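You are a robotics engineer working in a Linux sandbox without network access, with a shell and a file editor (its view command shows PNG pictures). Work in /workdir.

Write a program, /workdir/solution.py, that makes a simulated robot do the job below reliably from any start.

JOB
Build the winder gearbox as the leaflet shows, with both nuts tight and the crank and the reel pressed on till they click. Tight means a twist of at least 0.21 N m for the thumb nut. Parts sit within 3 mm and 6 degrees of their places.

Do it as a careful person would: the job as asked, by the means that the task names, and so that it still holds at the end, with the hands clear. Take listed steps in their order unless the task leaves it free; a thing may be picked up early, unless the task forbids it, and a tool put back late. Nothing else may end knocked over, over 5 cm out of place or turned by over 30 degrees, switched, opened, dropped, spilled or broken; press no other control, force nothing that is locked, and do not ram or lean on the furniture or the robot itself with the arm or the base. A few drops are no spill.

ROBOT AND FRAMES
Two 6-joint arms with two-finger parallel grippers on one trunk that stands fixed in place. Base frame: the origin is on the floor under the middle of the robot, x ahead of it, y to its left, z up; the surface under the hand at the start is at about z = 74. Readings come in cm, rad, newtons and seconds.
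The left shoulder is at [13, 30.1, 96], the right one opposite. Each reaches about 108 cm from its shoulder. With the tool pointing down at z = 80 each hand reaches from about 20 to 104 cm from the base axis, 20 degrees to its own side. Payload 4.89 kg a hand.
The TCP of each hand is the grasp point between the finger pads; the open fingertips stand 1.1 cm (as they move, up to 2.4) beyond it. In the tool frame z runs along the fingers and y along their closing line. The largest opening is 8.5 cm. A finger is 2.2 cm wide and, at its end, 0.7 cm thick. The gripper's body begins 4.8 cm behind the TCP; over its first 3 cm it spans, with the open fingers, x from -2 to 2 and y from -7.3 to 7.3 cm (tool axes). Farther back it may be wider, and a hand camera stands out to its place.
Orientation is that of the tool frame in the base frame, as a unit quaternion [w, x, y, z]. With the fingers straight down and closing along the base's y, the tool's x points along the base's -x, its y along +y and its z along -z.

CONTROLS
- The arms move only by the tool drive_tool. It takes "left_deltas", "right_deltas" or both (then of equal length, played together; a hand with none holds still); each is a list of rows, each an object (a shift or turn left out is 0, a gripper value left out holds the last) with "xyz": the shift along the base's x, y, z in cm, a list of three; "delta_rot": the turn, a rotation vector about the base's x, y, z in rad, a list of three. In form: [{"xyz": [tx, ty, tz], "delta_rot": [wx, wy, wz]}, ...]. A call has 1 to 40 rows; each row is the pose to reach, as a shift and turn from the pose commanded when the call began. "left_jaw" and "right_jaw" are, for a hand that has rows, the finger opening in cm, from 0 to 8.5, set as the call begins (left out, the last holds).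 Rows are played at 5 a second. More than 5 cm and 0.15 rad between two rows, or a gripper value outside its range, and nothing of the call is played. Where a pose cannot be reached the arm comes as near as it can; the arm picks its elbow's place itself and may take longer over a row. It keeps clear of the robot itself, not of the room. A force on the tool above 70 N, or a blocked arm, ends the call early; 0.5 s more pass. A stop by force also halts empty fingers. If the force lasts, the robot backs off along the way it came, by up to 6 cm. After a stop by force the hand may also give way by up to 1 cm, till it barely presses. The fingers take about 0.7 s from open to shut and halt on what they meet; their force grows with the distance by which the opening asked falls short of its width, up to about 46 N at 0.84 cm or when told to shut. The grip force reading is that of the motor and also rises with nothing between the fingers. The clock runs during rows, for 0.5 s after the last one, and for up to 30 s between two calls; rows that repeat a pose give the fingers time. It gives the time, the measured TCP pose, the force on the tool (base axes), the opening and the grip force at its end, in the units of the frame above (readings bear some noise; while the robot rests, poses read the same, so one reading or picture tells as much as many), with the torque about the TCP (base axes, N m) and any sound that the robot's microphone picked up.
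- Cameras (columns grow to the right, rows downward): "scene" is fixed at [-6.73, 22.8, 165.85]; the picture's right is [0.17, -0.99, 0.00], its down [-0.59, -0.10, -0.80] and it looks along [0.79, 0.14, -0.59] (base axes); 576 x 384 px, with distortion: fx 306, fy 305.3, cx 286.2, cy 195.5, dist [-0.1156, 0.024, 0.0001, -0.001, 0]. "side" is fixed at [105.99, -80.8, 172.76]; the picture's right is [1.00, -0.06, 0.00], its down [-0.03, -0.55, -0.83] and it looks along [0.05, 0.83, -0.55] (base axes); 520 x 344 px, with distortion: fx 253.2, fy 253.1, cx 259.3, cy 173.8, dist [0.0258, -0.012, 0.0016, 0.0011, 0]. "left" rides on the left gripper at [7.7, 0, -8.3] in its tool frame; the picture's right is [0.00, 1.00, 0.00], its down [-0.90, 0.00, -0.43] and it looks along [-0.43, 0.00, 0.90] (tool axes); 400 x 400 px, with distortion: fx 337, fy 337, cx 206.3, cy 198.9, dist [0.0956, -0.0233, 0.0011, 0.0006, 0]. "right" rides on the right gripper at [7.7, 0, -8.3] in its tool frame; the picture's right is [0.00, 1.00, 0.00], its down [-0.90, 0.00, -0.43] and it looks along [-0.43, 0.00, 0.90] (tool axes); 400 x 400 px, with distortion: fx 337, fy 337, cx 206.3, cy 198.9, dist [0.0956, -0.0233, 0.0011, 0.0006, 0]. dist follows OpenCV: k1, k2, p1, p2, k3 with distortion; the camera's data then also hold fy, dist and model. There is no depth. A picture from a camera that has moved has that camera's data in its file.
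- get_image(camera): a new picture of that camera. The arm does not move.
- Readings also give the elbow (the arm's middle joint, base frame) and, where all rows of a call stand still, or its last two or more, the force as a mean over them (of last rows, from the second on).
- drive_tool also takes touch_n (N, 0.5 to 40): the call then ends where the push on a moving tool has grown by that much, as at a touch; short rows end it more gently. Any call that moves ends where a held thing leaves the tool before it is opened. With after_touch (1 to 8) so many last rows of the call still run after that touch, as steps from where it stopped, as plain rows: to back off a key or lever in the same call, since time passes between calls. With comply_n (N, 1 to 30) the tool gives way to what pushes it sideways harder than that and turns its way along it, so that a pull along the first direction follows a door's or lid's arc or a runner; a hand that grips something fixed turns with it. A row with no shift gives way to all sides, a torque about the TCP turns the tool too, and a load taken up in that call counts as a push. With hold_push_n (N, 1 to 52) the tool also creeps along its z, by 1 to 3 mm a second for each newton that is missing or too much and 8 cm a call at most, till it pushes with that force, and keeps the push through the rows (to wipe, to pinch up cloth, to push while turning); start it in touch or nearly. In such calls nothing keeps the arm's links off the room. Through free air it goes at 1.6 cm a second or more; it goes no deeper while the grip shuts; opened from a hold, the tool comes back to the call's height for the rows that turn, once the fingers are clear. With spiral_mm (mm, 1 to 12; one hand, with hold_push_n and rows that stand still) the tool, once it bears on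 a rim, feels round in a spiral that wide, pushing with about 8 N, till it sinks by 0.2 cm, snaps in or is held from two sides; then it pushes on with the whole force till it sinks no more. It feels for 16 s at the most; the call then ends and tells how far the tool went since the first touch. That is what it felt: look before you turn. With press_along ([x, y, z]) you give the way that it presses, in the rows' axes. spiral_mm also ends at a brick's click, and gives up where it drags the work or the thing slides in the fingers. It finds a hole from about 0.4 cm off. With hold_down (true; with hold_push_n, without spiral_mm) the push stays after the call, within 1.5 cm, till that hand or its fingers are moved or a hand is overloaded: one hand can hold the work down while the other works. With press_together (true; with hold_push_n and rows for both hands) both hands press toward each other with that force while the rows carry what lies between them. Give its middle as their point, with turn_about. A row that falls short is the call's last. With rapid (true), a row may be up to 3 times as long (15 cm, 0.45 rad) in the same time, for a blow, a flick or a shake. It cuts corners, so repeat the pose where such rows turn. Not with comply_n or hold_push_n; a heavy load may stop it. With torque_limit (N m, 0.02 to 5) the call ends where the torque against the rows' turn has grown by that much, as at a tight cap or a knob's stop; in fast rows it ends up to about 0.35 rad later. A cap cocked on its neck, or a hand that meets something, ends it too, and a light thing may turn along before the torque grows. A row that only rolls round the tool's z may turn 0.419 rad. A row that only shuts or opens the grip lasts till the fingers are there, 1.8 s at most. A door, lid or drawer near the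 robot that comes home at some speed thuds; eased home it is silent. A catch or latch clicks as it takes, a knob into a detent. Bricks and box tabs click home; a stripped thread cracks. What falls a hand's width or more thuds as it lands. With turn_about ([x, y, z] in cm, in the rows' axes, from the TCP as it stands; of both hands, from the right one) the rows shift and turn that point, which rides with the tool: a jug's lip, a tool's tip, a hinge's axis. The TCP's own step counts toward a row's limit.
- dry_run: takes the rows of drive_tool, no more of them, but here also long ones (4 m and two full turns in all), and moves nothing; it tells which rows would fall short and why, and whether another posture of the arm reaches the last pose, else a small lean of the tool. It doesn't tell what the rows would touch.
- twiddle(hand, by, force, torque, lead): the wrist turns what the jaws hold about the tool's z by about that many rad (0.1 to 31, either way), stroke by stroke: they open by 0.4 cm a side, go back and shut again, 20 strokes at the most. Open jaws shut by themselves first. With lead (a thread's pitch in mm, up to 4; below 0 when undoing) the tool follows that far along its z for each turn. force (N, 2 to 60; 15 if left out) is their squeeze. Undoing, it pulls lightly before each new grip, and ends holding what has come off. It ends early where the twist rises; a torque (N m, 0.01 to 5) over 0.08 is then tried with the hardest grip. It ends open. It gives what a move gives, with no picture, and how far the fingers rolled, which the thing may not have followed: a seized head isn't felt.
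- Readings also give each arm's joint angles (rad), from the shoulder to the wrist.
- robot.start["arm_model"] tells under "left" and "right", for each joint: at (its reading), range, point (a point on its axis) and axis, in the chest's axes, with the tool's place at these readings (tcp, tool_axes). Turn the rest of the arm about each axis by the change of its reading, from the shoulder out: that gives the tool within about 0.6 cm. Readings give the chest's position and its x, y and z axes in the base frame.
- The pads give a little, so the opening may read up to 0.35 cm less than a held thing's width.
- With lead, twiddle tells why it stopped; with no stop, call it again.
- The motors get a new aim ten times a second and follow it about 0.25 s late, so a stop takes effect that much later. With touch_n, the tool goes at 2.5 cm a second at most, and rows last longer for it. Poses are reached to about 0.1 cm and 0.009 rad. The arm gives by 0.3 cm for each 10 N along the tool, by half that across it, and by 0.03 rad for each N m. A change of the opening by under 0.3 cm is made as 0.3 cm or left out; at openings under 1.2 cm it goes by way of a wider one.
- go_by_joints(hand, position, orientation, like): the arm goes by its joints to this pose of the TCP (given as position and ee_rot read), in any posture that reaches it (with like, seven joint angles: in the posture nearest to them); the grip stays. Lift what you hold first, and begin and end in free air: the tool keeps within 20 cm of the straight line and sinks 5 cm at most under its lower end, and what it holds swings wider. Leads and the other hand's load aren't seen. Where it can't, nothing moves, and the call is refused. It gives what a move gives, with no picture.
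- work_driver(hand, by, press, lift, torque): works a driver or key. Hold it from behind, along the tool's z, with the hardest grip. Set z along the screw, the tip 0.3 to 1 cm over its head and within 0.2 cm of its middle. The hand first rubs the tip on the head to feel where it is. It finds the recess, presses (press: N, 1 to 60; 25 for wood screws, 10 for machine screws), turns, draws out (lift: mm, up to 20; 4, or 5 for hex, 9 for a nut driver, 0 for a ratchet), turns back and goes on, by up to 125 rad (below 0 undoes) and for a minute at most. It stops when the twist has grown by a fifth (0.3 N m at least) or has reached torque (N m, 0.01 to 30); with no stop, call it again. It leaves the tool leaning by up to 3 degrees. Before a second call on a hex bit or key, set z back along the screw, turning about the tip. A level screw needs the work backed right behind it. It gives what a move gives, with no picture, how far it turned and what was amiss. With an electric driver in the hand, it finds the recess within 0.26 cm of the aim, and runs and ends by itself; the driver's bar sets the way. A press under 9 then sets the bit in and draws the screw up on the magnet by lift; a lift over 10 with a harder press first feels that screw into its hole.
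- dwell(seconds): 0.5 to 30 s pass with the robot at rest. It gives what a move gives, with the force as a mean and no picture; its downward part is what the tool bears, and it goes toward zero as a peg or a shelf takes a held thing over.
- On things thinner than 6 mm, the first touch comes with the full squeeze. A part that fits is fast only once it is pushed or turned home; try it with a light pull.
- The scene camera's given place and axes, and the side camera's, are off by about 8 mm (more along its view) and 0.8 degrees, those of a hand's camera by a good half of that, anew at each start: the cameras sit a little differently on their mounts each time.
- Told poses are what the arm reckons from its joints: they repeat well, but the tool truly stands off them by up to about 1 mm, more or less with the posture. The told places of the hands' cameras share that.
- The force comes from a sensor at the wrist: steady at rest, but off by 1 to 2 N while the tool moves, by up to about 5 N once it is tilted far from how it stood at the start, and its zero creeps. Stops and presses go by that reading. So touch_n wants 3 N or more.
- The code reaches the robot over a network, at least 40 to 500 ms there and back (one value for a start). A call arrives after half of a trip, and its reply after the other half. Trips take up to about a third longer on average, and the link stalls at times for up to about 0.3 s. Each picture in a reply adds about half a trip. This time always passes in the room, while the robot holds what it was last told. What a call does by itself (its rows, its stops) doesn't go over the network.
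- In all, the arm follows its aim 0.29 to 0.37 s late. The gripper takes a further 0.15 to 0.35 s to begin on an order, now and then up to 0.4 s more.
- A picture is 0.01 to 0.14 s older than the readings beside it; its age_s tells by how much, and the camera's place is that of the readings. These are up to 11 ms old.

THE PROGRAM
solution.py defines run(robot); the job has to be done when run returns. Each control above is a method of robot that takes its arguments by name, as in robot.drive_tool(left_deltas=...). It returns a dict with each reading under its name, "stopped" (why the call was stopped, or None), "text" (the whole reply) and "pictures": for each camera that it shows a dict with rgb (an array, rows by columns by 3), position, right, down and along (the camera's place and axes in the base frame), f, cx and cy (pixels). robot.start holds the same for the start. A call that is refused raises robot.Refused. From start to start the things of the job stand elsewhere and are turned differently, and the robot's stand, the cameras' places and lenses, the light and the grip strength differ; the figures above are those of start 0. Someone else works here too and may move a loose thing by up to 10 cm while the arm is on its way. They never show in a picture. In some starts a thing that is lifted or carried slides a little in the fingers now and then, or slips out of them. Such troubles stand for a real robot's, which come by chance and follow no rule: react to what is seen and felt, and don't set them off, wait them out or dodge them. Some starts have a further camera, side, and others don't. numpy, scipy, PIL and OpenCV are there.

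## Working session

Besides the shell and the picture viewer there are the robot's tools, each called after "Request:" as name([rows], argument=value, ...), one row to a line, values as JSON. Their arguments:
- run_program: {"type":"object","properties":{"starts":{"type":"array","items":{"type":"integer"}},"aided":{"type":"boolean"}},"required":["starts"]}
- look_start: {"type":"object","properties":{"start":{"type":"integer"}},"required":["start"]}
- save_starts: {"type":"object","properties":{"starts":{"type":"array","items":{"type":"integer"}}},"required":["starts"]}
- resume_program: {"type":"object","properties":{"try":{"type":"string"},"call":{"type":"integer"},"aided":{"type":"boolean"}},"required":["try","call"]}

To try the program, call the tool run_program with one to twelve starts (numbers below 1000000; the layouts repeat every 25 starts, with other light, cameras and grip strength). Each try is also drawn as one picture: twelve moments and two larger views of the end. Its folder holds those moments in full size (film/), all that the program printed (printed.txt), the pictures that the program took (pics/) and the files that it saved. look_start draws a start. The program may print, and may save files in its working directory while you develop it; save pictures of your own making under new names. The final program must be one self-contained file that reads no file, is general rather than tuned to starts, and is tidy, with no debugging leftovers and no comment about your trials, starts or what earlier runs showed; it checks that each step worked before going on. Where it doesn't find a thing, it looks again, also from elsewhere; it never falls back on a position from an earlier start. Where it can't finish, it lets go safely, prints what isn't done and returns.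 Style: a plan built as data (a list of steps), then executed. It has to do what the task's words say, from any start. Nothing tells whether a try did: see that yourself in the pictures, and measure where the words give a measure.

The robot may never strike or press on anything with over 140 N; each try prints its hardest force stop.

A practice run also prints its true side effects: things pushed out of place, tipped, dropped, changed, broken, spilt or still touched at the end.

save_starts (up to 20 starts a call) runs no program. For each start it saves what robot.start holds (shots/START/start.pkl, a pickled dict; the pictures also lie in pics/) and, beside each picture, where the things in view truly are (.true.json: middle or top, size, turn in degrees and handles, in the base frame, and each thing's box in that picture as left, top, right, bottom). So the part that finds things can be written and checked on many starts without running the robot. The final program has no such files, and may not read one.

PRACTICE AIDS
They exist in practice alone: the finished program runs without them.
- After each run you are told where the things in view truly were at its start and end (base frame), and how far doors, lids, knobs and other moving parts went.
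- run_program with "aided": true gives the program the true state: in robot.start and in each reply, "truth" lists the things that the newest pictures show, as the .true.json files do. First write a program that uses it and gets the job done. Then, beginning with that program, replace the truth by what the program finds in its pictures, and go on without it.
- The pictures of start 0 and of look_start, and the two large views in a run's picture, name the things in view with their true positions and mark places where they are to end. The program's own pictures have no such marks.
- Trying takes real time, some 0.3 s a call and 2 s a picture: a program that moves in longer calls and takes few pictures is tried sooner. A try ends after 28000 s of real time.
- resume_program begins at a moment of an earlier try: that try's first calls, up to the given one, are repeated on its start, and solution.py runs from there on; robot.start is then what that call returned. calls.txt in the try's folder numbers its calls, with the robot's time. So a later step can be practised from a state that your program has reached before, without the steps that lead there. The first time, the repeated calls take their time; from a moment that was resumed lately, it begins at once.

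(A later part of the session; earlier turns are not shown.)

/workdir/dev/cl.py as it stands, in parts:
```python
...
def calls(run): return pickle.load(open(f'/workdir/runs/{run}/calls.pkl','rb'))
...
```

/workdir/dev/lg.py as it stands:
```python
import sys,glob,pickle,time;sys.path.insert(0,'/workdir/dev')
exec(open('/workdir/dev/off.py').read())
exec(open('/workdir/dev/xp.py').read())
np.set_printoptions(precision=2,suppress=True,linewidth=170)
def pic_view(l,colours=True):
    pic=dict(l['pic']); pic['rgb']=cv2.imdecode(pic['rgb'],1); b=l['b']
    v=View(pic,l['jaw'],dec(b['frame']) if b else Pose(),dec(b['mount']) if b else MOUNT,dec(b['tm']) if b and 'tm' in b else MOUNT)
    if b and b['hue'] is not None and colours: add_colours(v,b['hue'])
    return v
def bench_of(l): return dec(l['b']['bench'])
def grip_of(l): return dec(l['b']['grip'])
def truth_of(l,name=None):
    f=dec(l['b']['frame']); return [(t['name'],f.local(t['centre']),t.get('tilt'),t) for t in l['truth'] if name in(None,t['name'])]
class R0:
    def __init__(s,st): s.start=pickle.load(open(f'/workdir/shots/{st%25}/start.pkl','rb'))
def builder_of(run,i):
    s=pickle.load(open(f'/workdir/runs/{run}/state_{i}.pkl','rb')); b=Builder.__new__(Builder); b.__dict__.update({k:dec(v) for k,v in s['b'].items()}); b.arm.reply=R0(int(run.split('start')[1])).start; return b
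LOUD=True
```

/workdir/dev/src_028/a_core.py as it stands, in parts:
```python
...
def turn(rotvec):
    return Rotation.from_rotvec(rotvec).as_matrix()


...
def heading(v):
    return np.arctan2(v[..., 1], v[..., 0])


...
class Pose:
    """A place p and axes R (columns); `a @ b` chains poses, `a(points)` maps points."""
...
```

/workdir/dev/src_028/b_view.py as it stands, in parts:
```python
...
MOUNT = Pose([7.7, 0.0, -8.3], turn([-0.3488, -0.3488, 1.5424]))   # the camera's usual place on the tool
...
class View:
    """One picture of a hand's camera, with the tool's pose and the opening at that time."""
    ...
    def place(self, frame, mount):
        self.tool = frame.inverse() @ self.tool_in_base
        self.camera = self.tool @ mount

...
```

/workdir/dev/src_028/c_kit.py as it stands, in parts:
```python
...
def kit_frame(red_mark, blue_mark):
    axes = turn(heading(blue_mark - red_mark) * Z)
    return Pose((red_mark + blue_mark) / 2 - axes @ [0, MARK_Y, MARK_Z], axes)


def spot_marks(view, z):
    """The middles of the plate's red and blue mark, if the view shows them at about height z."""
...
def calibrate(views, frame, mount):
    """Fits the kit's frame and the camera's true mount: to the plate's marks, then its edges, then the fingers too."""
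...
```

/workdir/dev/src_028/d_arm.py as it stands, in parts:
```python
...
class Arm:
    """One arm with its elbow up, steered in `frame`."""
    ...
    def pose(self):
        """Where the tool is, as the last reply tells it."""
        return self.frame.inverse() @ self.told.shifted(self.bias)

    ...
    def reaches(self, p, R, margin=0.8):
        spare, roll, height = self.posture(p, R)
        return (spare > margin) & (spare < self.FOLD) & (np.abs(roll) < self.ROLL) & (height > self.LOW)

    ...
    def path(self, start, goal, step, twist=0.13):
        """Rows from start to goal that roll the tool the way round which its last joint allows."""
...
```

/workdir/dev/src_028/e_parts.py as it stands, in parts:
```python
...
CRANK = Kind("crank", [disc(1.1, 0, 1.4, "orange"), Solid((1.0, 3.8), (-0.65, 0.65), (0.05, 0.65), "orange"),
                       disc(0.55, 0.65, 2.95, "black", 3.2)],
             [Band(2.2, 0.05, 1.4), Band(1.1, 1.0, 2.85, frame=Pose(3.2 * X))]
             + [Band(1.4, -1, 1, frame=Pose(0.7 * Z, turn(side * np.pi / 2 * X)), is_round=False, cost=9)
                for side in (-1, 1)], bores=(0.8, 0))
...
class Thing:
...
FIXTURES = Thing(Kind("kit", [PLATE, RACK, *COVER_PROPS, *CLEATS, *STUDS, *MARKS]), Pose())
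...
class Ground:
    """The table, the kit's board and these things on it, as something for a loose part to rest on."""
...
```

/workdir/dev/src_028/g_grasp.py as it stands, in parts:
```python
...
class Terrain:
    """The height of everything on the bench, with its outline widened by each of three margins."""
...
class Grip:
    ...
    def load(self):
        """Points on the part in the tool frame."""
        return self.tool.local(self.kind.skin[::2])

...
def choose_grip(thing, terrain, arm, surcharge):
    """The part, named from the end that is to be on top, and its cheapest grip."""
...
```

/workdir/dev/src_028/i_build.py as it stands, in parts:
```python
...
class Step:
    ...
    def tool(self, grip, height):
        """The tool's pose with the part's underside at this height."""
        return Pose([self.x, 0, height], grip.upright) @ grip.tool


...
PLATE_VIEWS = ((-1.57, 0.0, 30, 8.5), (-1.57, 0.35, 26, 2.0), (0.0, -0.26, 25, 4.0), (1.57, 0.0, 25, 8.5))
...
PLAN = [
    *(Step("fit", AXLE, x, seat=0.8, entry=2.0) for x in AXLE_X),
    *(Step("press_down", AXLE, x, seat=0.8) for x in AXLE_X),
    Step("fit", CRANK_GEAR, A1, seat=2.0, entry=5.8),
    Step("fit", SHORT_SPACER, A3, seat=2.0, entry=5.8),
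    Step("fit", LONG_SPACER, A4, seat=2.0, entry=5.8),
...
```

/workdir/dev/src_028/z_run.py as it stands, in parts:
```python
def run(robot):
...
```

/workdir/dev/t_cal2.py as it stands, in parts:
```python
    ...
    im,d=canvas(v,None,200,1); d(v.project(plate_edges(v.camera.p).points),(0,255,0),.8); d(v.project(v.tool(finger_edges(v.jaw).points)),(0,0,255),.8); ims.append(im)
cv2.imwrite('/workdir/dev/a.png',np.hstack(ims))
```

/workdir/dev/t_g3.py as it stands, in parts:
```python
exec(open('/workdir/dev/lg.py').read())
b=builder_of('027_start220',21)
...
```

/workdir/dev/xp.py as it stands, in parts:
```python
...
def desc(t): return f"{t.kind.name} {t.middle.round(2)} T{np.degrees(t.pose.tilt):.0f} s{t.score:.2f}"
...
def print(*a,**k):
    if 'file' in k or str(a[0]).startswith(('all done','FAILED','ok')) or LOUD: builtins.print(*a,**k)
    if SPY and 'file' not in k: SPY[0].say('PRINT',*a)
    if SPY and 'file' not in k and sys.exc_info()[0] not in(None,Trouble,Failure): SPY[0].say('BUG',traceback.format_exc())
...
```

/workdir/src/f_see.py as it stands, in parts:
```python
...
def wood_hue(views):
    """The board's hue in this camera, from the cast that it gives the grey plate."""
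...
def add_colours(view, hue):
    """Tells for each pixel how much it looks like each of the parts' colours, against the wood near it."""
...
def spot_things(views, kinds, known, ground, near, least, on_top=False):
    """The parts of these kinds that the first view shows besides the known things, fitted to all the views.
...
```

Request:
run_program(starts=[301,302,303,305,308,310,311,312,315,318,319,321])

```text
start 301: the program ran to its end; ended at 1227 s after 475 calls; force stops 0; side effects: none; picture: runs/028_start301/film.png
truly, at the start (base frame, cm): steel axle middle [97.0, 34.8, 77.5], turned -135.0 degrees; steel axle middle [94.2, 32.0, 77.5], turned -135.0 degrees; crank gear middle [90.3, 62.1, 76.9], turned -117.0 degrees; short spacer middle [48.9, 5.1, 75.5], turned -121.0 degrees; long spacer middle [64.1, 36.2, 75.0], turned 78.0 degrees; double gear middle [75.9, 48.8, 75.7], turned -26.0 degrees; double gear middle [94.2, 42.6, 76.0], turned 3.0 degrees; reel gear middle [84.9, 55.5, 76.5], turned 117.0 degrees; short spacer middle [52.6, 17.7, 75.5], turned -75.0 degrees; metal pillar middle [43.1, 11.0, 76.5], turned 122.0 degrees; metal pillar middle [56.2, 16.5, 76.5], turned -125.0 degrees; acrylic cover middle [81.0, 20.9, 76.5], turned -135.0 degrees; thumb nut middle [57.3, 25.7, 75.7], turned 29.0 degrees; thumb nut middle [54.6, -0.4, 75.7], turned 141.0 degrees; crank middle [44.2, 17.4, 75.4], turned -147.0 degrees; take-up reel middle [61.7, 1.8, 76.1], turned 138.0 degrees
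truly, at the end (base frame, cm): steel axle middle [71.1, 28.0, 78.3], turned -90.0 degrees; steel axle middle [73.9, 30.7, 78.3], turned -90.0 degrees; crank gear middle [76.6, 33.4, 79.5], turned -96.0 degrees; double gear middle [73.9, 30.7, 78.0], turned -8.0 degrees; double gear middle [71.2, 28.0, 79.0], turned 29.0 degrees; reel gear middle [68.5, 25.3, 80.5], turned 145.0 degrees; metal pillar middle [64.5, 21.4, 78.5], turned -166.0 degrees; acrylic cover middle [72.5, 29.4, 80.4], turned -135.0 degrees; thumb nut middle [80.4, 37.2, 81.4], turned 73.0 degrees; thumb nut middle [64.5, 21.5, 81.4], turned -151.0 degrees; crank middle [75.6, 32.4, 82.6], turned -136.0 degrees; take-up reel middle [68.5, 25.3, 82.2], turned -154.0 degrees; gearbox base middle [72.5, 29.4, 78.6], turned -135.0 degrees; gearbox kit board middle [75.3, 26.5, 75.1], turned -135.0 degrees; address label middle [52.5, -10.8, 81.5], turned -135.0 degrees; label feeder middle [55.9, -14.2, 77.7], turned -135.0 degrees
The gearbox is built.

start 302: the program ran to its end; ended at 2027 s after 907 calls; force stops 0; side effects: none; picture: runs/028_start302/film.png
truly, at the start (base frame, cm): crank gear middle [93.4, -18.3, 76.9], turned -54.0 degrees; short spacer middle [55.7, -21.4, 75.5], turned 14.0 degrees; long spacer middle [73.0, -19.7, 75.0], turned 173.0 degrees; double gear middle [84.6, -21.4, 76.0], turned 8.0 degrees; double gear middle [102.6, -20.8, 76.0], turned -86.0 degrees; reel gear middle [104.9, -27.8, 76.5], turned -12.0 degrees; short spacer middle [42.9, -19.1, 74.5], turned 31.0 degrees; metal pillar middle [38.8, -25.4, 76.5], turned 35.0 degrees; metal pillar middle [45.6, -38.9, 76.5], turned 60.0 degrees; acrylic cover middle [72.0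, -42.5, 76.5], turned -180.0 degrees; thumb nut middle [37.3, -29.9, 75.3], turned 52.0 degrees; thumb nut middle [53.4, -38.8, 75.7], turned -53.0 degrees; crank middle [48.0, -26.8, 75.9], turned 68.0 degrees; take-up reel middle [52.8, -52.8, 75.1], turned 147.0 degrees; address label middle [29.5, -44.8, 81.5], turned -180.0 degrees; label feeder middle [29.5, -49.6, 77.7], turned -180.0 degrees
truly, at the end (base frame, cm): steel axle middle [70.2, -30.5, 78.3], turned -165.0 degrees; steel axle middle [74.0, -30.4, 78.3], turned -165.0 degrees; crank gear middle [77.8, -30.4, 79.5], turned -59.0 degrees; long spacer middle [66.4, -30.4, 78.0], turned 83.0 degrees; double gear middle [74.0, -30.4, 78.0], turned 4.0 degrees; double gear middle [70.2, -30.5, 79.0], turned -89.0 degrees; reel gear middle [66.4, -30.4, 80.5], turned -39.0 degrees; metal pillar middle [60.8, -30.4, 78.5], turned 36.0 degrees; metal pillar middle [83.2, -30.4, 78.5], turned 78.0 degrees; acrylic cover middle [72.1, -30.4, 80.4], turned 180.0 degrees; thumb nut middle [60.8, -30.4, 81.4], turned 21.0 degrees; thumb nut middle [83.2, -30.5, 81.4], turned -49.0 degrees; crank middle [76.4, -30.4, 82.6], turned -180.0 degrees; take-up reel middle [66.4, -30.4, 82.2], turned -156.0 degrees; gearbox base middle [72.0, -30.4, 78.6], turned 180.0 degrees; gearbox kit board middle [72.1, -34.5, 75.1], turned -180.0 degrees
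fit the short spacer at x = +1.9 cm: the short spacer has slid in the fingers
fit the short spacer at x = +1.9 cm: the short spacer has slid in the fingers
fit the short spacer at x = -1.9 cm: the short spacer has slid in the fingers
fit the short spacer at x = -1.9 cm: the short spacer has slid in the fingers
fit the short spacer at x = -1.9 cm: the short spacer has slid in the fingers
fit the crank at x = -5.7 cm: the crank will not stand upright
fit the crank at x = -5.7 cm: the crank will not stand upright
fit the crank at x = -5.7 cm: the crank will not stand upright
The gearbox is built.

start 303: the program ran to its end; ended at 1584 s after 581 calls; force stops 0; side effects: none; picture: runs/028_start303/film.png
truly, at the start (base frame, cm): crank gear middle [83.7, 40.7, 77.5], turned -77.0 degrees; short spacer middle [50.2, 22.5, 74.5], turned 121.0 degrees; long spacer middle [55.4, 28.8, 74.7], turned 43.0 degrees; double gear middle [90.5, 38.5, 76.0], turned 40.0 degrees; double gear middle [98.0, 53.6, 75.7], turned -42.0 degrees; reel gear middle [85.3, 58.7, 76.2], turned -2.0 degrees; short spacer middle [67.3, 34.4, 75.5], turned 17.0 degrees; metal pillar middle [53.3, 6.6, 76.5], turned 8.0 degrees; metal pillar middle [44.2, 6.1, 74.9], turned 132.0 degrees; acrylic cover middle [81.0, 20.9, 76.5], turned -135.0 degrees; thumb nut middle [59.3, 31.4, 75.2], turned -179.0 degrees; thumb nut middle [72.1, 38.5, 75.7], turned 10.0 degrees; crank middle [53.1, -2.3, 75.0], turned 10.0 degrees; take-up reel middle [70.9, 3.3, 76.1], turned 90.0 degrees; address label middle [52.5, -10.8, 81.5], turned -135.0 degrees; label feeder middle [55.9, -14.2, 77.7], turned -135.0 degrees
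truly, at the end (base frame, cm): steel axle middle [71.1, 28.1, 78.3], turned -90.0 degrees; steel axle middle [73.8, 30.7, 78.3], turned -90.0 degrees; crank gear middle [76.5, 33.5, 79.5], turned -27.0 degrees; double gear middle [73.8, 30.8, 78.0], turned 86.0 degrees; double gear middle [71.2, 28.0, 79.0], turned -21.0 degrees; reel gear middle [68.4, 25.4, 80.5], turned 21.0 degrees; metal pillar middle [80.4, 37.3, 78.5], turned 77.0 degrees; metal pillar middle [64.5, 21.5, 78.5], turned 175.0 degrees; acrylic cover middle [72.5, 29.4, 80.4], turned -135.0 degrees; thumb nut middle [80.4, 37.3, 81.4], turned -141.0 degrees; thumb nut middle [64.6, 21.5, 81.4], turned 77.0 degrees; crank middle [75.5, 32.5, 82.6], turned -135.0 degrees; take-up reel middle [68.4, 25.4, 82.2], turned 152.0 degrees; gearbox base middle [72.5, 29.4, 78.6], turned -135.0 degrees; gearbox kit board middle [75.3, 26.5, 75.1], turned -135.0 degrees; address label middle [52.5, -10.8, 81.5], turned -135.0 degrees
fit the long spacer at x = +5.7 cm: a move was cut short (stopped in row 5 (left hand): the held thing left the tool)
fit the double gear at x = +1.9 cm: a move was cut short (stopped in row 6 (left hand): the held thing left the tool)
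fit the pillar at x = +11.2 cm: a move was cut short (stopped in row 10 (left hand): the held thing left the tool)
The gearbox is built.

start 305: the program ran to its end; ended at 1330 s after 560 calls; force stops 0; side effects: none; picture: runs/028_start305/film.png
truly, at the start (base frame, cm): steel axle middle [94.2, 32.0, 77.5], turned -135.0 degrees; crank gear middle [93.2, 59.9, 76.9], turned 3.0 degrees; short spacer middle [54.6, 3.3, 75.5], turned 97.0 degrees; long spacer middle [46.2, 6.4, 75.0], turned 33.0 degrees; double gear middle [72.7, 45.2, 75.7], turned -173.0 degrees; double gear middle [99.8, 48.1, 76.0], turned 124.0 degrees; reel gear middle [80.1, 52.6, 76.3], turned 38.0 degrees; short spacer middle [44.2, 9.8, 75.5], turned -163.0 degrees; metal pillar middle [57.3, 30.2, 75.5], turned 81.0 degrees; metal pillar middle [61.1, 10.3, 76.5], turned 56.0 degrees; acrylic cover middle [81.0, 20.9, 76.5], turned -135.0 degrees; thumb nut middle [47.0, 19.5, 75.0], turned -73.0 degrees; thumb nut middle [52.0, 6.2, 75.7], turned -126.0 degrees; crank middle [56.5, 15.0, 75.9], turned -121.0 degrees; take-up reel middle [71.1, 0.6, 75.8], turned -5.0 degrees; address label middle [52.5, -10.8, 81.5], turned -135.0 degrees
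truly, at the end (base frame, cm): steel axle middle [71.1, 28.0, 78.3], turned -91.0 degrees; steel axle middle [73.8, 30.7, 78.3], turned -89.0 degrees; steel axle middle [76.5, 33.4, 78.3], turned -90.0 degrees; crank gear middle [76.6, 33.4, 79.5], turned 23.0 degrees; short spacer middle [71.2, 28.0, 77.5], turned 175.0 degrees; long spacer middle [68.5, 25.3, 78.0], turned 32.0 degrees; double gear middle [73.9, 30.7, 78.0], turned -121.0 degrees; double gear middle [71.1, 28.0, 79.0], turned 155.0 degrees; reel gear middle [68.5, 25.4, 80.5], turned 56.0 degrees; short spacer middle [73.9, 30.7, 79.5], turned -95.0 degrees; metal pillar middle [80.4, 37.3, 78.5], turned 124.0 degrees; metal pillar middle [64.5, 21.5, 78.5], turned 109.0 degrees; acrylic cover middle [72.5, 29.4, 80.4], turned -135.0 degrees; thumb nut middle [80.4, 37.3, 81.4], turned -24.0 degrees; thumb nut middle [64.5, 21.5, 81.4], turned -65.0 degrees; crank middle [75.6, 32.4, 82.6], turned -135.0 degrees
The gearbox is built.

start 308: the program ran to its end; ended at 1247 s after 480 calls; force stops 0; side effects: none; picture: runs/028_start308/film.png
truly, at the start (base frame, cm): steel axle middle [103.4, 34.1, 77.5], turned -135.0 degrees; steel axle middle [100.6, 31.3, 77.5], turned -135.0 degrees; crank gear middle [91.0, 46.3, 77.5], turned 156.0 degrees; short spacer middle [57.3, 0.1, 75.5], turned -128.0 degrees; double gear middle [93.3, 36.1, 76.0], turned -135.0 degrees; double gear middle [92.1, 56.7, 75.9], turned -110.0 degrees; reel gear middle [76.2, 38.8, 76.5], turned 57.0 degrees; short spacer middle [54.0, 8.7, 75.5], turned -156.0 degrees; metal pillar middle [47.9, 11.2, 76.5], turned 8.0 degrees; metal pillar middle [57.8, 23.6, 75.5], turned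 144.0 degrees; acrylic cover middle [84.5, 17.3, 76.5], turned -135.0 degrees; thumb nut middle [55.8, 17.2, 75.7], turned 146.0 degrees; thumb nut middle [66.7, 12.4, 75.7], turned 139.0 degrees; crank middle [50.4, 5.5, 75.9], turned 170.0 degrees; take-up reel middle [70.6, -7.5, 75.7], turned 131.0 degrees; address label middle [56.1, -14.4, 81.5], turned -135.0 degrees
truly, at the end (base frame, cm): steel axle middle [74.7, 24.5, 78.3], turned -89.0 degrees; steel axle middle [77.4, 27.2, 78.3], turned -89.0 degrees; crank gear middle [80.0, 29.9, 79.5], turned 153.0 degrees; double gear middle [77.4, 27.2, 78.0], turned -79.0 degrees; double gear middle [74.7, 24.4, 79.0], turned -59.0 degrees; reel gear middle [72.0, 21.8, 80.5], turned 90.0 degrees; metal pillar middle [68.1, 17.9, 78.5], turned 83.0 degrees; acrylic cover middle [76.0, 25.8, 80.4], turned -135.0 degrees; thumb nut middle [68.1, 17.9, 81.4], turned -169.0 degrees; thumb nut middle [83.9, 33.8, 81.4], turned 132.0 degrees; crank middle [79.0, 28.9, 82.6], turned -136.0 degrees; take-up reel middle [72.0, 21.8, 82.2], turned -158.0 degrees; gearbox base middle [76.0, 25.8, 78.6], turned -135.0 degrees; gearbox kit board middle [78.9, 23.0, 75.1], turned -135.0 degrees; address label middle [56.1, -14.4, 81.5], turned -135.0 degrees; label feeder middle [59.5, -17.7, 77.7], turned -135.0 degrees
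The gearbox is built.

start 310: the program ran to its end; ended at 1578 s after 629 calls; force stops 0; side effects: none; picture: runs/028_start310/film.png
truly, at the start (base frame, cm): steel axle middle [94.2, 32.0, 77.5], turned -135.0 degrees; crank gear middle [89.2, 49.3, 77.5], turned 113.0 degrees; short spacer middle [68.3, 32.8, 75.5], turned -45.0 degrees; long spacer middle [46.2, 5.1, 74.7], turned -45.0 degrees; double gear middle [94.3, 58.1, 75.6], turned 93.0 degrees; double gear middle [100.2, 51.8, 75.6], turned 159.0 degrees; reel gear middle [70.4, 43.8, 76.2], turned 83.0 degrees; short spacer middle [50.9, 20.6, 75.5], turned 35.0 degrees; metal pillar middle [64.5, 10.6, 76.5], turned -67.0 degrees; metal pillar middle [60.6, 27.8, 76.5], turned 34.0 degrees; acrylic cover middle [81.0, 20.9, 76.5], turned -135.0 degrees; thumb nut middle [51.3, 1.5, 75.3], turned -10.0 degrees; thumb nut middle [63.7, 33.7, 75.7], turned 57.0 degrees; crank middle [44.6, 11.5, 75.9], turned -69.0 degrees; take-up reel middle [65.7, -4.2, 75.9], turned 152.0 degrees; address label middle [52.5, -10.8, 81.5], turned -135.0 degrees
truly, at the end (base frame, cm): steel axle middle [71.1, 28.0, 78.3], turned -89.0 degrees; steel axle middle [73.8, 30.7, 78.3], turned -89.0 degrees; crank gear middle [76.5, 33.4, 79.5], turned 105.0 degrees; double gear middle [73.8, 30.7, 78.0], turned 130.0 degrees; double gear middle [71.1, 28.1, 79.0], turned 86.0 degrees; reel gear middle [68.4, 25.3, 80.5], turned 84.0 degrees; acrylic cover middle [72.4, 29.4, 80.4], turned -135.0 degrees; thumb nut middle [64.6, 21.4, 81.4], turned 68.0 degrees; thumb nut middle [80.4, 37.3, 81.4], turned 89.0 degrees; crank middle [75.5, 32.4, 82.6], turned -134.0 degrees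; take-up reel middle [68.4, 25.3, 82.2], turned -160.0 degrees; gearbox base middle [72.5, 29.4, 78.6], turned -135.0 degrees; gearbox kit board middle [75.3, 26.5, 75.1], turned -135.0 degrees; address label middle [52.5, -10.8, 81.5], turned -135.0 degrees; label feeder middle [55.9, -14.2, 77.7], turned -135.0 degrees; gearbox leaflet middle [104.1, 9.1, 87.3], turned -142.0 degrees
screw on the thumb nut at x = +11.2 cm: the fingers did not get down to the thumb nut
The gearbox is built.

start 311: the program ran to its end; ended at 1270 s after 489 calls; force stops 0; side effects: none; picture: runs/028_start311/film.png
truly, at the start (base frame, cm): steel axle middle [99.8, 37.6, 77.5], turned -135.0 degrees; steel axle middle [97.0, 34.8, 77.5], turned -135.0 degrees; steel axle middle [94.2, 32.0, 77.5], turned -135.0 degrees; crank gear middle [103.5, 49.2, 76.9], turned 54.0 degrees; short spacer middle [59.4, 25.9, 75.5], turned -139.0 degrees; long spacer middle [63.2, 29.1, 76.0], turned 11.0 degrees; double gear middle [84.5, 41.4, 76.0], turned -117.0 degrees; double gear middle [90.2, 35.8, 76.0], turned -149.0 degrees; reel gear middle [67.5, 41.0, 76.1], turned 149.0 degrees; short spacer middle [54.0, 21.4, 75.5], turned -91.0 degrees; metal pillar middle [46.9, 16.5, 76.5], turned 33.0 degrees; metal pillar middle [54.4, 2.8, 76.5], turned -94.0 degrees; acrylic cover middle [81.0, 20.9, 76.5], turned -135.0 degrees; thumb nut middle [63.1, 8.6, 75.7], turned -53.0 degrees; thumb nut middle [51.4, 11.0, 75.7], turned -172.0 degrees; crank middle [57.7, 14.6, 75.9], turned -172.0 degrees
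truly, at the end (base frame, cm): steel axle middle [71.1, 28.1, 78.3], turned -90.0 degrees; steel axle middle [73.8, 30.8, 78.3], turned -86.0 degrees; steel axle middle [76.5, 33.4, 78.3], turned -89.0 degrees; crank gear middle [76.5, 33.4, 79.5], turned 94.0 degrees; short spacer middle [71.1, 28.1, 77.5], turned -69.0 degrees; long spacer middle [68.5, 25.4, 78.0], turned 77.0 degrees; double gear middle [73.8, 30.8, 78.0], turned -76.0 degrees; double gear middle [71.1, 28.1, 79.0], turned -110.0 degrees; reel gear middle [68.5, 25.4, 80.5], turned -179.0 degrees; short spacer middle [73.8, 30.7, 79.5], turned -41.0 degrees; metal pillar middle [80.4, 37.3, 78.5], turned 90.0 degrees; metal pillar middle [64.5, 21.5, 78.5], turned -28.0 degrees; acrylic cover middle [72.5, 29.4, 80.4], turned -135.0 degrees; thumb nut middle [80.4, 37.3, 81.4], turned -2.0 degrees; thumb nut middle [64.5, 21.5, 81.4], turned -115.0 degrees; crank middle [75.5, 32.5, 82.6], turned -137.0 degrees
The gearbox is built.

start 312: the program ran to its end; ended at 2382 s after 977 calls; force stops 0; side effects: none; picture: runs/028_start312/film.png
truly, at the start (base frame, cm): steel axle middle [101.2, -44.0, 77.5], turned -180.0 degrees; steel axle middle [97.2, -44.0, 77.5], turned -180.0 degrees; steel axle middle [93.2, -44.0, 77.5], turned -180.0 degrees; steel axle middle [89.2, -44.0, 77.5], turned -180.0 degrees; crank gear middle [89.6, -23.6, 77.5], turned -84.0 degrees; long spacer middle [49.6, -32.4, 76.0], turned 61.0 degrees; double gear middle [90.5, -31.6, 76.0], turned -52.0 degrees; double gear middle [76.2, -22.0, 76.0], turned 1.0 degrees; reel gear middle [99.6, -20.8, 76.5], turned -22.0 degrees; short spacer middle [60.3, -38.2, 75.5], turned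 19.0 degrees; metal pillar middle [65.7, -23.4, 76.5], turned 107.0 degrees; metal pillar middle [55.2, -17.6, 74.9], turned 0.0 degrees; acrylic cover middle [72.0, -42.5, 76.5], turned -180.0 degrees; thumb nut middle [44.0, -31.3, 75.7], turned 93.0 degrees; thumb nut middle [43.4, -24.7, 75.7], turned 81.0 degrees; crank middle [60.0, -22.5, 75.9], turned 79.0 degrees
truly, at the end (base frame, cm): steel axle middle [70.2, -30.5, 78.3], turned -161.0 degrees; steel axle middle [74.0, -30.5, 78.3], turned -163.0 degrees; steel axle middle [77.8, -30.5, 78.3], turned -165.0 degrees; crank gear middle [77.8, -30.5, 79.5], turned -110.0 degrees; long spacer middle [66.4, -30.5, 78.0], turned 73.0 degrees; double gear middle [74.0, -30.5, 78.0], turned -25.0 degrees; double gear middle [70.2, -30.5, 79.0], turned -29.0 degrees; reel gear middle [66.4, -30.5, 80.5], turned -29.0 degrees; metal pillar middle [83.3, -30.5, 78.5], turned 53.0 degrees; metal pillar middle [60.9, -30.5, 78.5], turned -178.0 degrees; acrylic cover middle [72.1, -30.5, 80.4], turned -180.0 degrees; thumb nut middle [83.3, -30.4, 81.4], turned 93.0 degrees; thumb nut middle [60.9, -30.5, 81.4], turned 69.0 degrees; crank middle [76.4, -30.4, 82.6], turned 179.0 degrees; take-up reel middle [66.4, -30.5, 82.2], turned -71.0 degrees; gearbox base middle [72.1, -30.5, 78.6], turned -180.0 degrees
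fit the double gear at x = -1.9 cm: a move was cut short (stopped in row 3 (right hand): the held thing left the tool)
fit the pillar at x = +11.2 cm: a move was cut short (stopped in row 5 (right hand): the held thing left the tool)
fit the crank at x = -5.7 cm: the crank will not stand upright
fit the crank at x = -5.7 cm: the crank will not stand upright
fit the crank at x = -5.7 cm: the crank will not stand upright
fit the crank at x = -5.7 cm: the crank will not stand upright
fit the crank at x = -5.7 cm: the crank will not stand upright
fit the crank at x = -5.7 cm: a move was cut short (stopped in row 1 (right hand): the held thing left the tool)
The gearbox is built.

start 315: the program ran to its end; ended at 1265 s after 527 calls; force stops 0; side effects: none; picture: runs/028_start315/film.png
truly, at the start (base frame, cm): steel axle middle [102.7, 40.4, 77.5], turned -135.0 degrees; steel axle middle [99.8, 37.6, 77.5], turned -135.0 degrees; steel axle middle [97.0, 34.8, 77.5], turned -135.0 degrees; steel axle middle [94.2, 32.0, 77.5], turned -135.0 degrees; crank gear middle [98.9, 59.1, 75.2], turned -52.0 degrees; short spacer middle [59.8, 26.2, 75.5], turned 131.0 degrees; long spacer middle [69.2, 34.8, 76.0], turned 164.0 degrees; double gear middle [82.1, 47.4, 76.0], turned 59.0 degrees; double gear middle [91.3, 42.9, 76.0], turned 178.0 degrees; reel gear middle [61.7, 34.7, 76.2], turned 156.0 degrees; short spacer middle [55.4, -0.2, 75.5], turned -134.0 degrees; metal pillar middle [57.1, 5.6, 76.5], turned -19.0 degrees; metal pillar middle [51.4, 24.0, 75.5], turned -86.0 degrees; acrylic cover middle [81.0, 20.9, 76.5], turned -135.0 degrees; thumb nut middle [54.8, 14.9, 75.7], turned -141.0 degrees; thumb nut middle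 [43.0, 9.7, 75.3], turned 140.0 degrees
truly, at the end (base frame, cm): steel axle middle [68.4, 25.3, 78.3], turned -90.0 degrees; steel axle middle [71.1, 28.0, 78.3], turned -90.0 degrees; steel axle middle [73.8, 30.7, 78.3], turned -89.0 degrees; steel axle middle [76.5, 33.4, 78.3], turned -90.0 degrees; crank gear middle [76.5, 33.4, 79.5], turned 97.0 degrees; short spacer middle [71.1, 28.0, 77.5], turned -148.0 degrees; long spacer middle [68.4, 25.3, 78.0], turned -122.0 degrees; double gear middle [73.8, 30.7, 78.0], turned 91.0 degrees; double gear middle [71.1, 28.0, 79.0], turned -160.0 degrees; reel gear middle [68.4, 25.3, 80.5], turned -166.0 degrees; metal pillar middle [64.5, 21.4, 78.5], turned 38.0 degrees; metal pillar middle [80.3, 37.3, 78.5], turned -36.0 degrees; acrylic cover middle [72.4, 29.4, 80.4], turned -135.0 degrees; thumb nut middle [80.3, 37.3, 81.4], turned -93.0 degrees; thumb nut middle [64.5, 21.4, 81.4], turned -153.0 degrees; crank middle [75.5, 32.4, 82.6], turned -134.0 degrees
The gearbox is built.

start 318: the program ran to its end; ended at 1215 s after 457 calls; force stops 0; side effects: none; picture: runs/028_start318/film.png
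truly, at the start (base frame, cm): crank gear middle [89.2, 40.1, 77.5], turned 141.0 degrees; short spacer middle [56.9, 13.9, 75.5], turned -51.0 degrees; long spacer middle [51.3, 6.0, 76.0], turned 116.0 degrees; double gear middle [69.1, 39.0, 76.0], turned 51.0 degrees; double gear middle [97.7, 49.7, 76.0], turned 178.0 degrees; reel gear middle [84.8, 52.8, 76.5], turned -46.0 degrees; short spacer middle [81.2, 26.3, 75.5], turned 157.0 degrees; metal pillar middle [61.9, 34.4, 75.5], turned -152.0 degrees; metal pillar middle [62.2, 16.8, 76.5], turned -116.0 degrees; acrylic cover middle [81.0, 20.9, 76.5], turned -135.0 degrees; thumb nut middle [49.4, 23.3, 74.8], turned 22.0 degrees; thumb nut middle [42.4, 9.4, 75.4], turned -44.0 degrees; crank middle [47.2, 17.7, 75.8], turned -60.0 degrees; take-up reel middle [81.0, 4.8, 75.1], turned 109.0 degrees; address label middle [52.5, -10.8, 81.5], turned -135.0 degrees; label feeder middle [55.9, -14.2, 77.7], turned -135.0 degrees
truly, at the end (base frame, cm): steel axle middle [71.1, 28.1, 78.3], turned -90.0 degrees; steel axle middle [73.8, 30.7, 78.3], turned -90.0 degrees; crank gear middle [76.5, 33.4, 79.5], turned 145.0 degrees; double gear middle [73.8, 30.8, 78.0], turned 107.0 degrees; double gear middle [71.1, 28.1, 79.0], turned -157.0 degrees; reel gear middle [68.4, 25.4, 80.5], turned -1.0 degrees; acrylic cover middle [72.4, 29.4, 80.4], turned -135.0 degrees; thumb nut middle [80.4, 37.3, 81.4], turned 115.0 degrees; thumb nut middle [64.5, 21.5, 81.4], turned 20.0 degrees; crank middle [75.5, 32.4, 82.6], turned -135.0 degrees; take-up reel middle [68.4, 25.4, 82.2], turned -171.0 degrees; gearbox base middle [72.4, 29.4, 78.6], turned -135.0 degrees; gearbox kit board middle [75.3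, 26.5, 75.1], turned -135.0 degrees; address label middle [52.5, -10.8, 81.5], turned -135.0 degrees; label feeder middle [55.9, -14.2, 77.7], turned -135.0 degrees; gearbox leaflet middle [102.1, 2.5, 87.3], turned -136.0 degrees
The gearbox is built.

start 319: the program ran to its end; ended at 1329 s after 484 calls; force stops 0; side effects: none; picture: runs/028_start319/film.png
truly, at the start (base frame, cm): crank gear middle [64.4, 38.5, 76.9], turned -44.0 degrees; short spacer middle [56.2, 7.7, 75.5], turned 177.0 degrees; long spacer middle [54.4, 26.6, 75.0], turned -167.0 degrees; double gear middle [90.8, 47.7, 76.0], turned -139.0 degrees; double gear middle [81.8, 54.2, 75.7], turned 54.0 degrees; reel gear middle [93.0, 63.0, 76.5], turned 143.0 degrees; short spacer middle [58.6, 5.6, 75.5], turned -25.0 degrees; metal pillar middle [67.7, 33.4, 76.5], turned -157.0 degrees; metal pillar middle [54.4, 17.4, 76.5], turned 89.0 degrees; acrylic cover middle [84.5, 24.4, 76.5], turned -135.0 degrees; thumb nut middle [49.4, 8.6, 74.8], turned -170.0 degrees; thumb nut middle [62.0, 29.2, 75.7], turned 139.0 degrees; crank middle [56.5, 22.3, 75.9], turned -122.0 degrees; take-up reel middle [75.0, 0.9, 75.1], turned -5.0 degrees; address label middle [56.1, -7.3, 81.5], turned -135.0 degrees; label feeder middle [59.5, -10.7, 77.7], turned -135.0 degrees
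truly, at the end (base frame, cm): steel axle middle [74.7, 31.6, 78.3], turned -90.0 degrees; steel axle middle [77.4, 34.3, 78.3], turned -91.0 degrees; crank gear middle [80.1, 37.0, 79.5], turned 66.0 degrees; double gear middle [77.4, 34.3, 78.0], turned -118.0 degrees; double gear middle [74.7, 31.6, 79.0], turned 79.0 degrees; reel gear middle [72.0, 28.9, 80.5], turned 162.0 degrees; metal pillar middle [68.1, 25.0, 78.5], turned 97.0 degrees; acrylic cover middle [76.0, 32.9, 80.4], turned -135.0 degrees; thumb nut middle [68.1, 25.0, 81.4], turned -179.0 degrees; thumb nut middle [83.9, 40.9, 81.4], turned -178.0 degrees; crank middle [79.1, 36.0, 82.6], turned -136.0 degrees; take-up reel middle [72.0, 28.9, 82.2], turned 61.0 degrees; gearbox base middle [76.0, 32.9, 78.6], turned -135.0 degrees; gearbox kit board middle [78.9, 30.1, 75.1], turned -135.0 degrees; gearbox leaflet middle [108.5, 16.2, 87.3], turned -121.0 degrees; address label middle [56.1, -7.3, 81.5], turned -135.0 degrees
The gearbox is built.

start 321: the program ran to its end; ended at 1591 s after 602 calls; force stops 0; side effects: none; picture: runs/028_start321/film.png
truly, at the start (base frame, cm): steel axle middle [99.1, 51.1, 77.5], turned -135.0 degrees; steel axle middle [96.3, 48.2, 77.5], turned -135.0 degrees; steel axle middle [93.5, 45.4, 77.5], turned -135.0 degrees; steel axle middle [90.7, 42.6, 77.5], turned -135.0 degrees; crank gear middle [97.5, 67.0, 75.2], turned -56.0 degrees; short spacer middle [38.8, 20.9, 74.7], turned -44.0 degrees; long spacer middle [46.3, 33.4, 75.0], turned -119.0 degrees; double gear middle [76.7, 61.4, 76.0], turned -132.0 degrees; double gear middle [89.7, 49.6, 76.0], turned 42.0 degrees; reel gear middle [64.8, 47.6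, 76.5], turned 107.0 degrees; short spacer middle [50.6, 17.4, 75.5], turned 89.0 degrees; metal pillar middle [48.8, 8.1, 74.9], turned -46.0 degrees; metal pillar middle [41.8, 16.2, 74.9], turned -45.0 degrees; acrylic cover middle [77.4, 31.5, 76.5], turned -135.0 degrees; thumb nut middle [51.0, 35.6, 75.7], turned 83.0 degrees; thumb nut middle [43.0, 29.6, 75.0], turned -34.0 degrees
truly, at the end (base frame, cm): steel axle middle [64.9, 35.9, 78.3], turned -103.0 degrees; steel axle middle [67.6, 38.6, 78.3], turned -109.0 degrees; steel axle middle [70.3, 41.3, 78.3], turned -104.0 degrees; crank gear middle [73.0, 44.0, 79.5], turned -48.0 degrees; long spacer middle [64.9, 36.0, 78.0], turned 25.0 degrees; double gear middle [70.3, 41.3, 78.0], turned -126.0 degrees; double gear middle [67.6, 38.6, 79.0], turned 70.0 degrees; reel gear middle [64.9, 35.9, 80.5], turned 135.0 degrees; short spacer middle [67.6, 38.6, 77.5], turned 144.0 degrees; metal pillar middle [61.0, 32.0, 78.5], turned 70.0 degrees; acrylic cover middle [68.9, 40.0, 80.4], turned -135.0 degrees; thumb nut middle [76.9, 47.8, 81.4], turned 97.0 degrees; thumb nut middle [61.0, 32.0, 81.4], turned 7.0 degrees; crank middle [72.0, 43.0, 82.6], turned -137.0 degrees; take-up reel middle [64.9, 35.9, 82.2], turned 148.0 degrees; gearbox base middle [68.9, 39.9, 78.6], turned -135.0 degrees
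fit the long spacer at x = +5.7 cm: the long spacer has slid in the fingers
fit the pillar at x = -11.2 cm: the pillar is no longer where it was
The gearbox is built.
```

```bash
cd /workdir
ls runs/028_start312 runs/028_start312/pics | head -30; ls runs/028_start312/pics | wc -l; sed -n 1,12p runs/028_start312/calls.txt | cut -c1-200; cat runs/028_start312/pics/$(ls runs/028_start312/pics | grep json | sed -n 20p)
```

```text
runs/028_start312:
calls.txt
film
film.png
pics
printed.txt
solution.py

runs/028_start312/pics:
000_left.json
000_left.png
000_right.json
000_right.png
000_scene.json
000_scene.png
000_side.json
000_side.png
005_right.json
005_right.png
008_right.json
008_right.png
010_right.json
010_right.png
013_right.json
013_right.png
015_right.json
015_right.png
018_right.json
018_right.png
020_right.json
422
1 2.5 s drive_tool
2 5.7 s drive_tool
3 7.2 s drive_tool
4 7.4 s get_image
5 11.3 s drive_tool
6 11.5 s get_image
7 13.4 s drive_tool
8 13.6 s get_image
9 18.0 s drive_tool
10 18.2 s get_image
11 22.5 s drive_tool
12 22.7 s get_image
{"position": [69.79, -30.97, 92.05], "right": [-0.0048, 0.9998, 0.0191], "down": [0.8933, -0.0043, 0.4495], "along": [0.4495, 0.0193, -0.8931], "f": 337.0, "cx": 206.3, "cy": 198.9, "fy": 337.0, "dist": [0.0956, -0.0233, 0.0011, 0.0006, 0], "model": "radial", "age_s": 0.087}
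```

View /workdir/runs/028_start312/film.png

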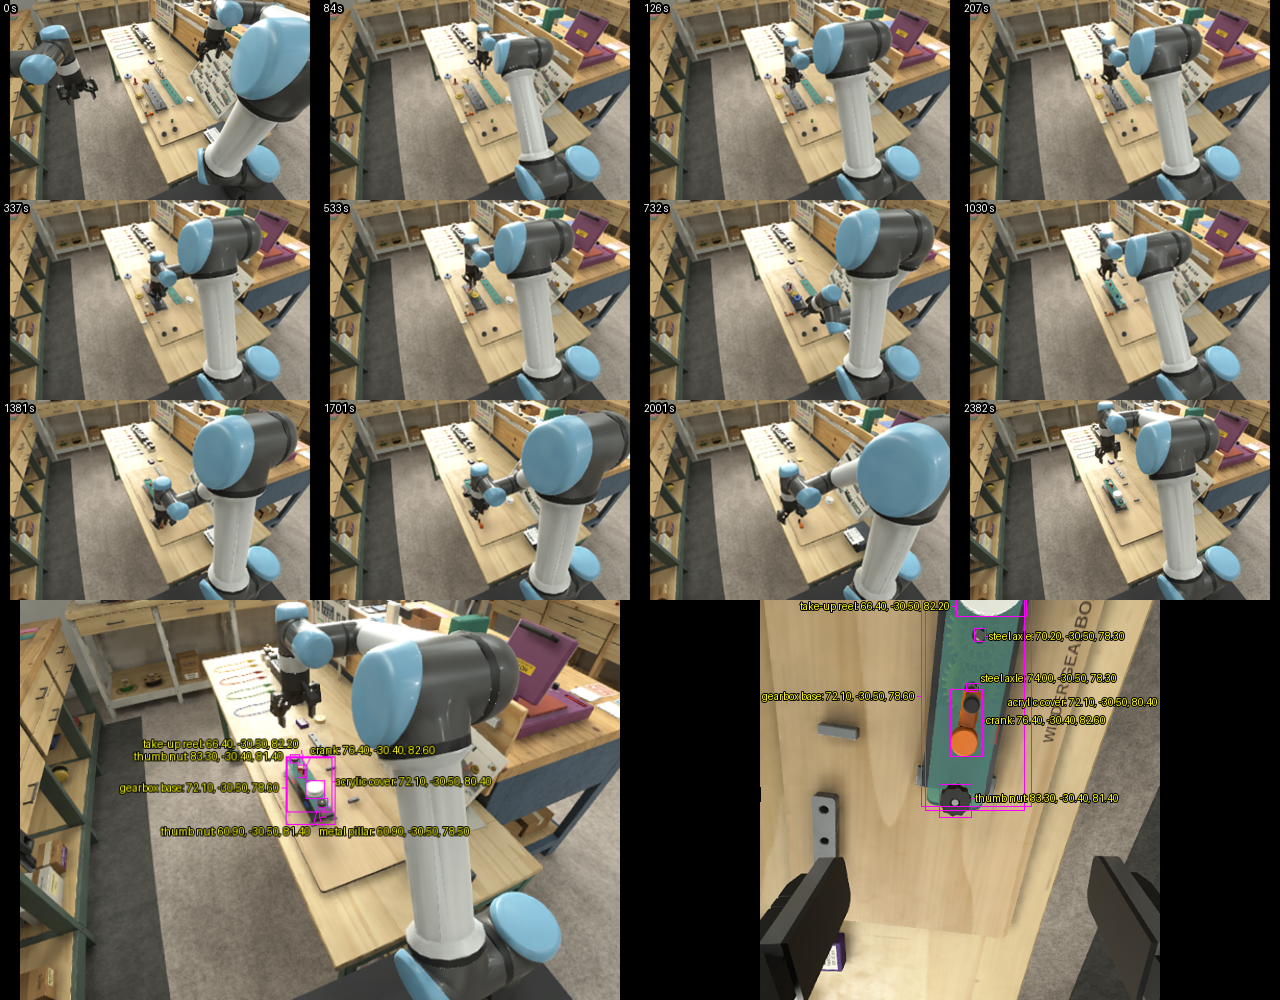

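```bash
cd /workdir; cat > dev/tl.py <<'E'
# offline helpers for runs of the tidy file (pics + json only)
exec(open('/workdir/dev/lg.py').read())
import json
class Tidy:
    def __init__(s,run,hand=None):
        s.dir=f'/workdir/runs/{run}'; s.st=int(run.split('start')[1]); s.hand=hand or ('right' if s.st%25 in(2,12,24) else 'left')
        s.times={int(l.split()[0]):(float(l.split()[1]),l.split()[3]) for l in open(s.dir+'/calls.txt') if l[0].isdigit()}
        s.files=sorted((f for f in glob.glob(f'{s.dir}/pics/*_{s.hand}.png') if not os.path.basename(f).startswith('000')),key=lambda f:int(os.path.basename(f).split('_')[0]))
        s.ids=[int(os.path.basename(f).split('_')[0]) for f in s.files]
        s.calls=[n for n,(t,c) in s.times.items() if c=='get_image'][-len(s.files):]
        for k in range(5):
            m=spot_marks(s.raw(k,8.5),77.0)
            if m: break
        V=[s.raw(k+1+i,PLATE_VIEWS[i][3]) for i in range(4)]
        s.frame,s.mount,s.q=calibrate(V,kit_frame(*m),MOUNT); s.hue=wood_hue(V)
        s.arm=Arm(R0(s.st),s.hand); s.arm.frame,s.arm.mount=s.frame,s.mount
    def raw(s,k,jaw):
        p=json.load(open(s.files[k][:-3]+'json')); p['rgb']=cv2.imread(s.files[k])[:,:,::-1]
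        return View(p,jaw,Pose(),MOUNT,MOUNT)
    def view(s,k,jaw=8.5):
        v=s.raw(k,jaw); v.place(s.frame,s.mount); add_colours(v,s.hue); return v
    def t(s,k): return s.times[s.calls[k]][0]
    def sheet(s,ks,cols=8,size=200,out='dev/a.png'):
        ims=[]
        for k in ks:
            im=cv2.resize(cv2.imread(s.files[k]),(size,size),interpolation=cv2.INTER_AREA); cv2.putText(im,f'{k} {s.t(k):.0f}s',(3,13),0,.45,(0,0,255),1); ims.append(im)
        ims+=[0*ims[0]]*(-len(ims)%cols)
        cv2.imwrite('/workdir/'+out,np.vstack([np.hstack(ims[i:i+cols]) for i in range(0,len(ims),cols)]))
E
cat > dev/t_f.py <<'E'
exec(open('/workdir/dev/tl.py').read())
T=Tidy('028_start312'); print(T.q,T.mount.p,len(T.files))
ks=[k for k in range(len(T.files)) if 1300<T.t(k)<1620]; print(ks)
T.sheet(ks[:32],8,190)
E
python3 dev/t_f.py
```

```text
0.8660365392852621 [ 7.65  0.03 -8.52] 207
[123, 124, 125, 126, 127, 128, 129, 130, 131, 132, 133, 134, 135, 136, 137, 138, 139, 140, 141, 142, 143, 144, 145, 146, 147, 148, 149]
```

View /workdir/dev/a.png

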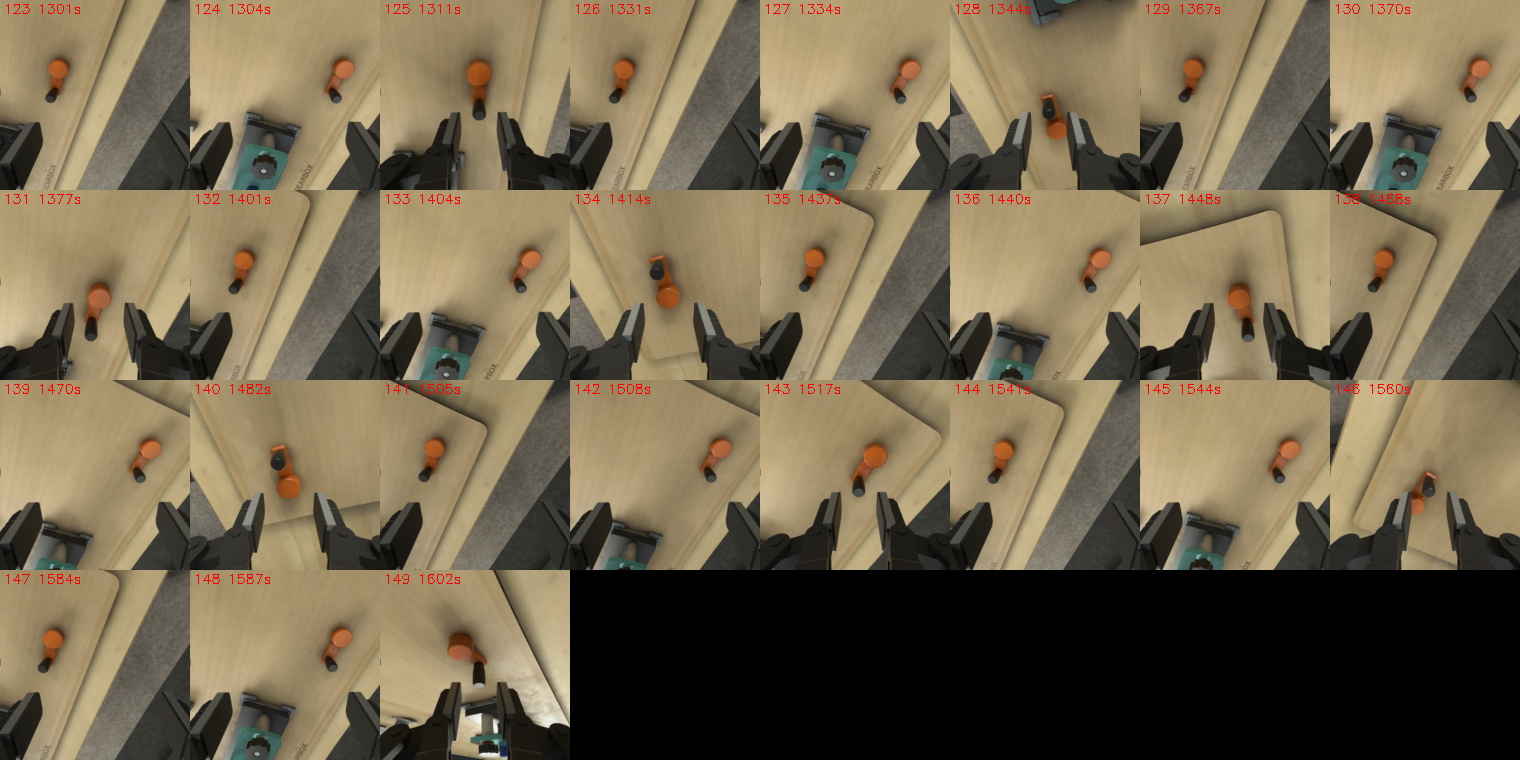

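```bash
cd /workdir; cat > dev/t_f.py <<'E'
exec(open('/workdir/dev/tl.py').read())
T=Tidy('028_start312')
V=[T.view(126),T.view(127)]
t=spot_things(V,[CRANK],[FIXTURES],Ground([]),None,0.5)[0]; print(desc(t),np.degrees(heading(t.pose.R[:,0])))
step=PLAN[21]; arm=T.arm; ter=Terrain([FIXTURES])
def sur(thing,grip):
    places=[step.tool(grip,h) for h in (step.seat,step.entry+2)]
    return np.inf if grip.is_true and not all(arm.reaches(p.p,p.R) for p in places) else 0
for h in range(-180,180,20):
    th,g=choose_grip(Thing(CRANK,Pose(t.pose.p,turn(np.radians(h)*Z))),ter,arm,sur); print(h,g.is_true,end=' | ')
T=Tidy('028_start302'); print(T.q,T.mount.p)
ks=[k for k in range(len(T.files)) if 240<T.t(k)<760]; print(ks)
T.sheet(ks[:56],8,170)
E
python3 dev/t_f.py
```

```text
crank [22.01 -5.02  1.48] T0 s0.75 179.64826701340772
-180 False | -160 True | -140 True | -120 True | -100 True | -80 True | -60 True | -40 True | -20 True | 0 True | 20 True | 40 True | 60 True | 80 True | 100 True | 120 True | 140 True | 160 True | 0.8334322615422475 [ 7.43  0.19 -8.44]
[28, 29, 30, 31, 32, 33, 34, 35, 36, 37, 38, 39, 40, 41, 42, 43, 44, 45, 46, 47, 48, 49, 50, 51, 52, 53, 54, 55, 56, 57, 58, 59, 60, 61, 62, 63, 64, 65, 66, 67, 68, 69, 70, 71, 72, 73, 74, 75, 76, 77, 78, 79, 80, 81, 82, 83, 84, 85, 86, 87, 88, 89, 90, 91, 92, 93, 94, 95, 96]
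```

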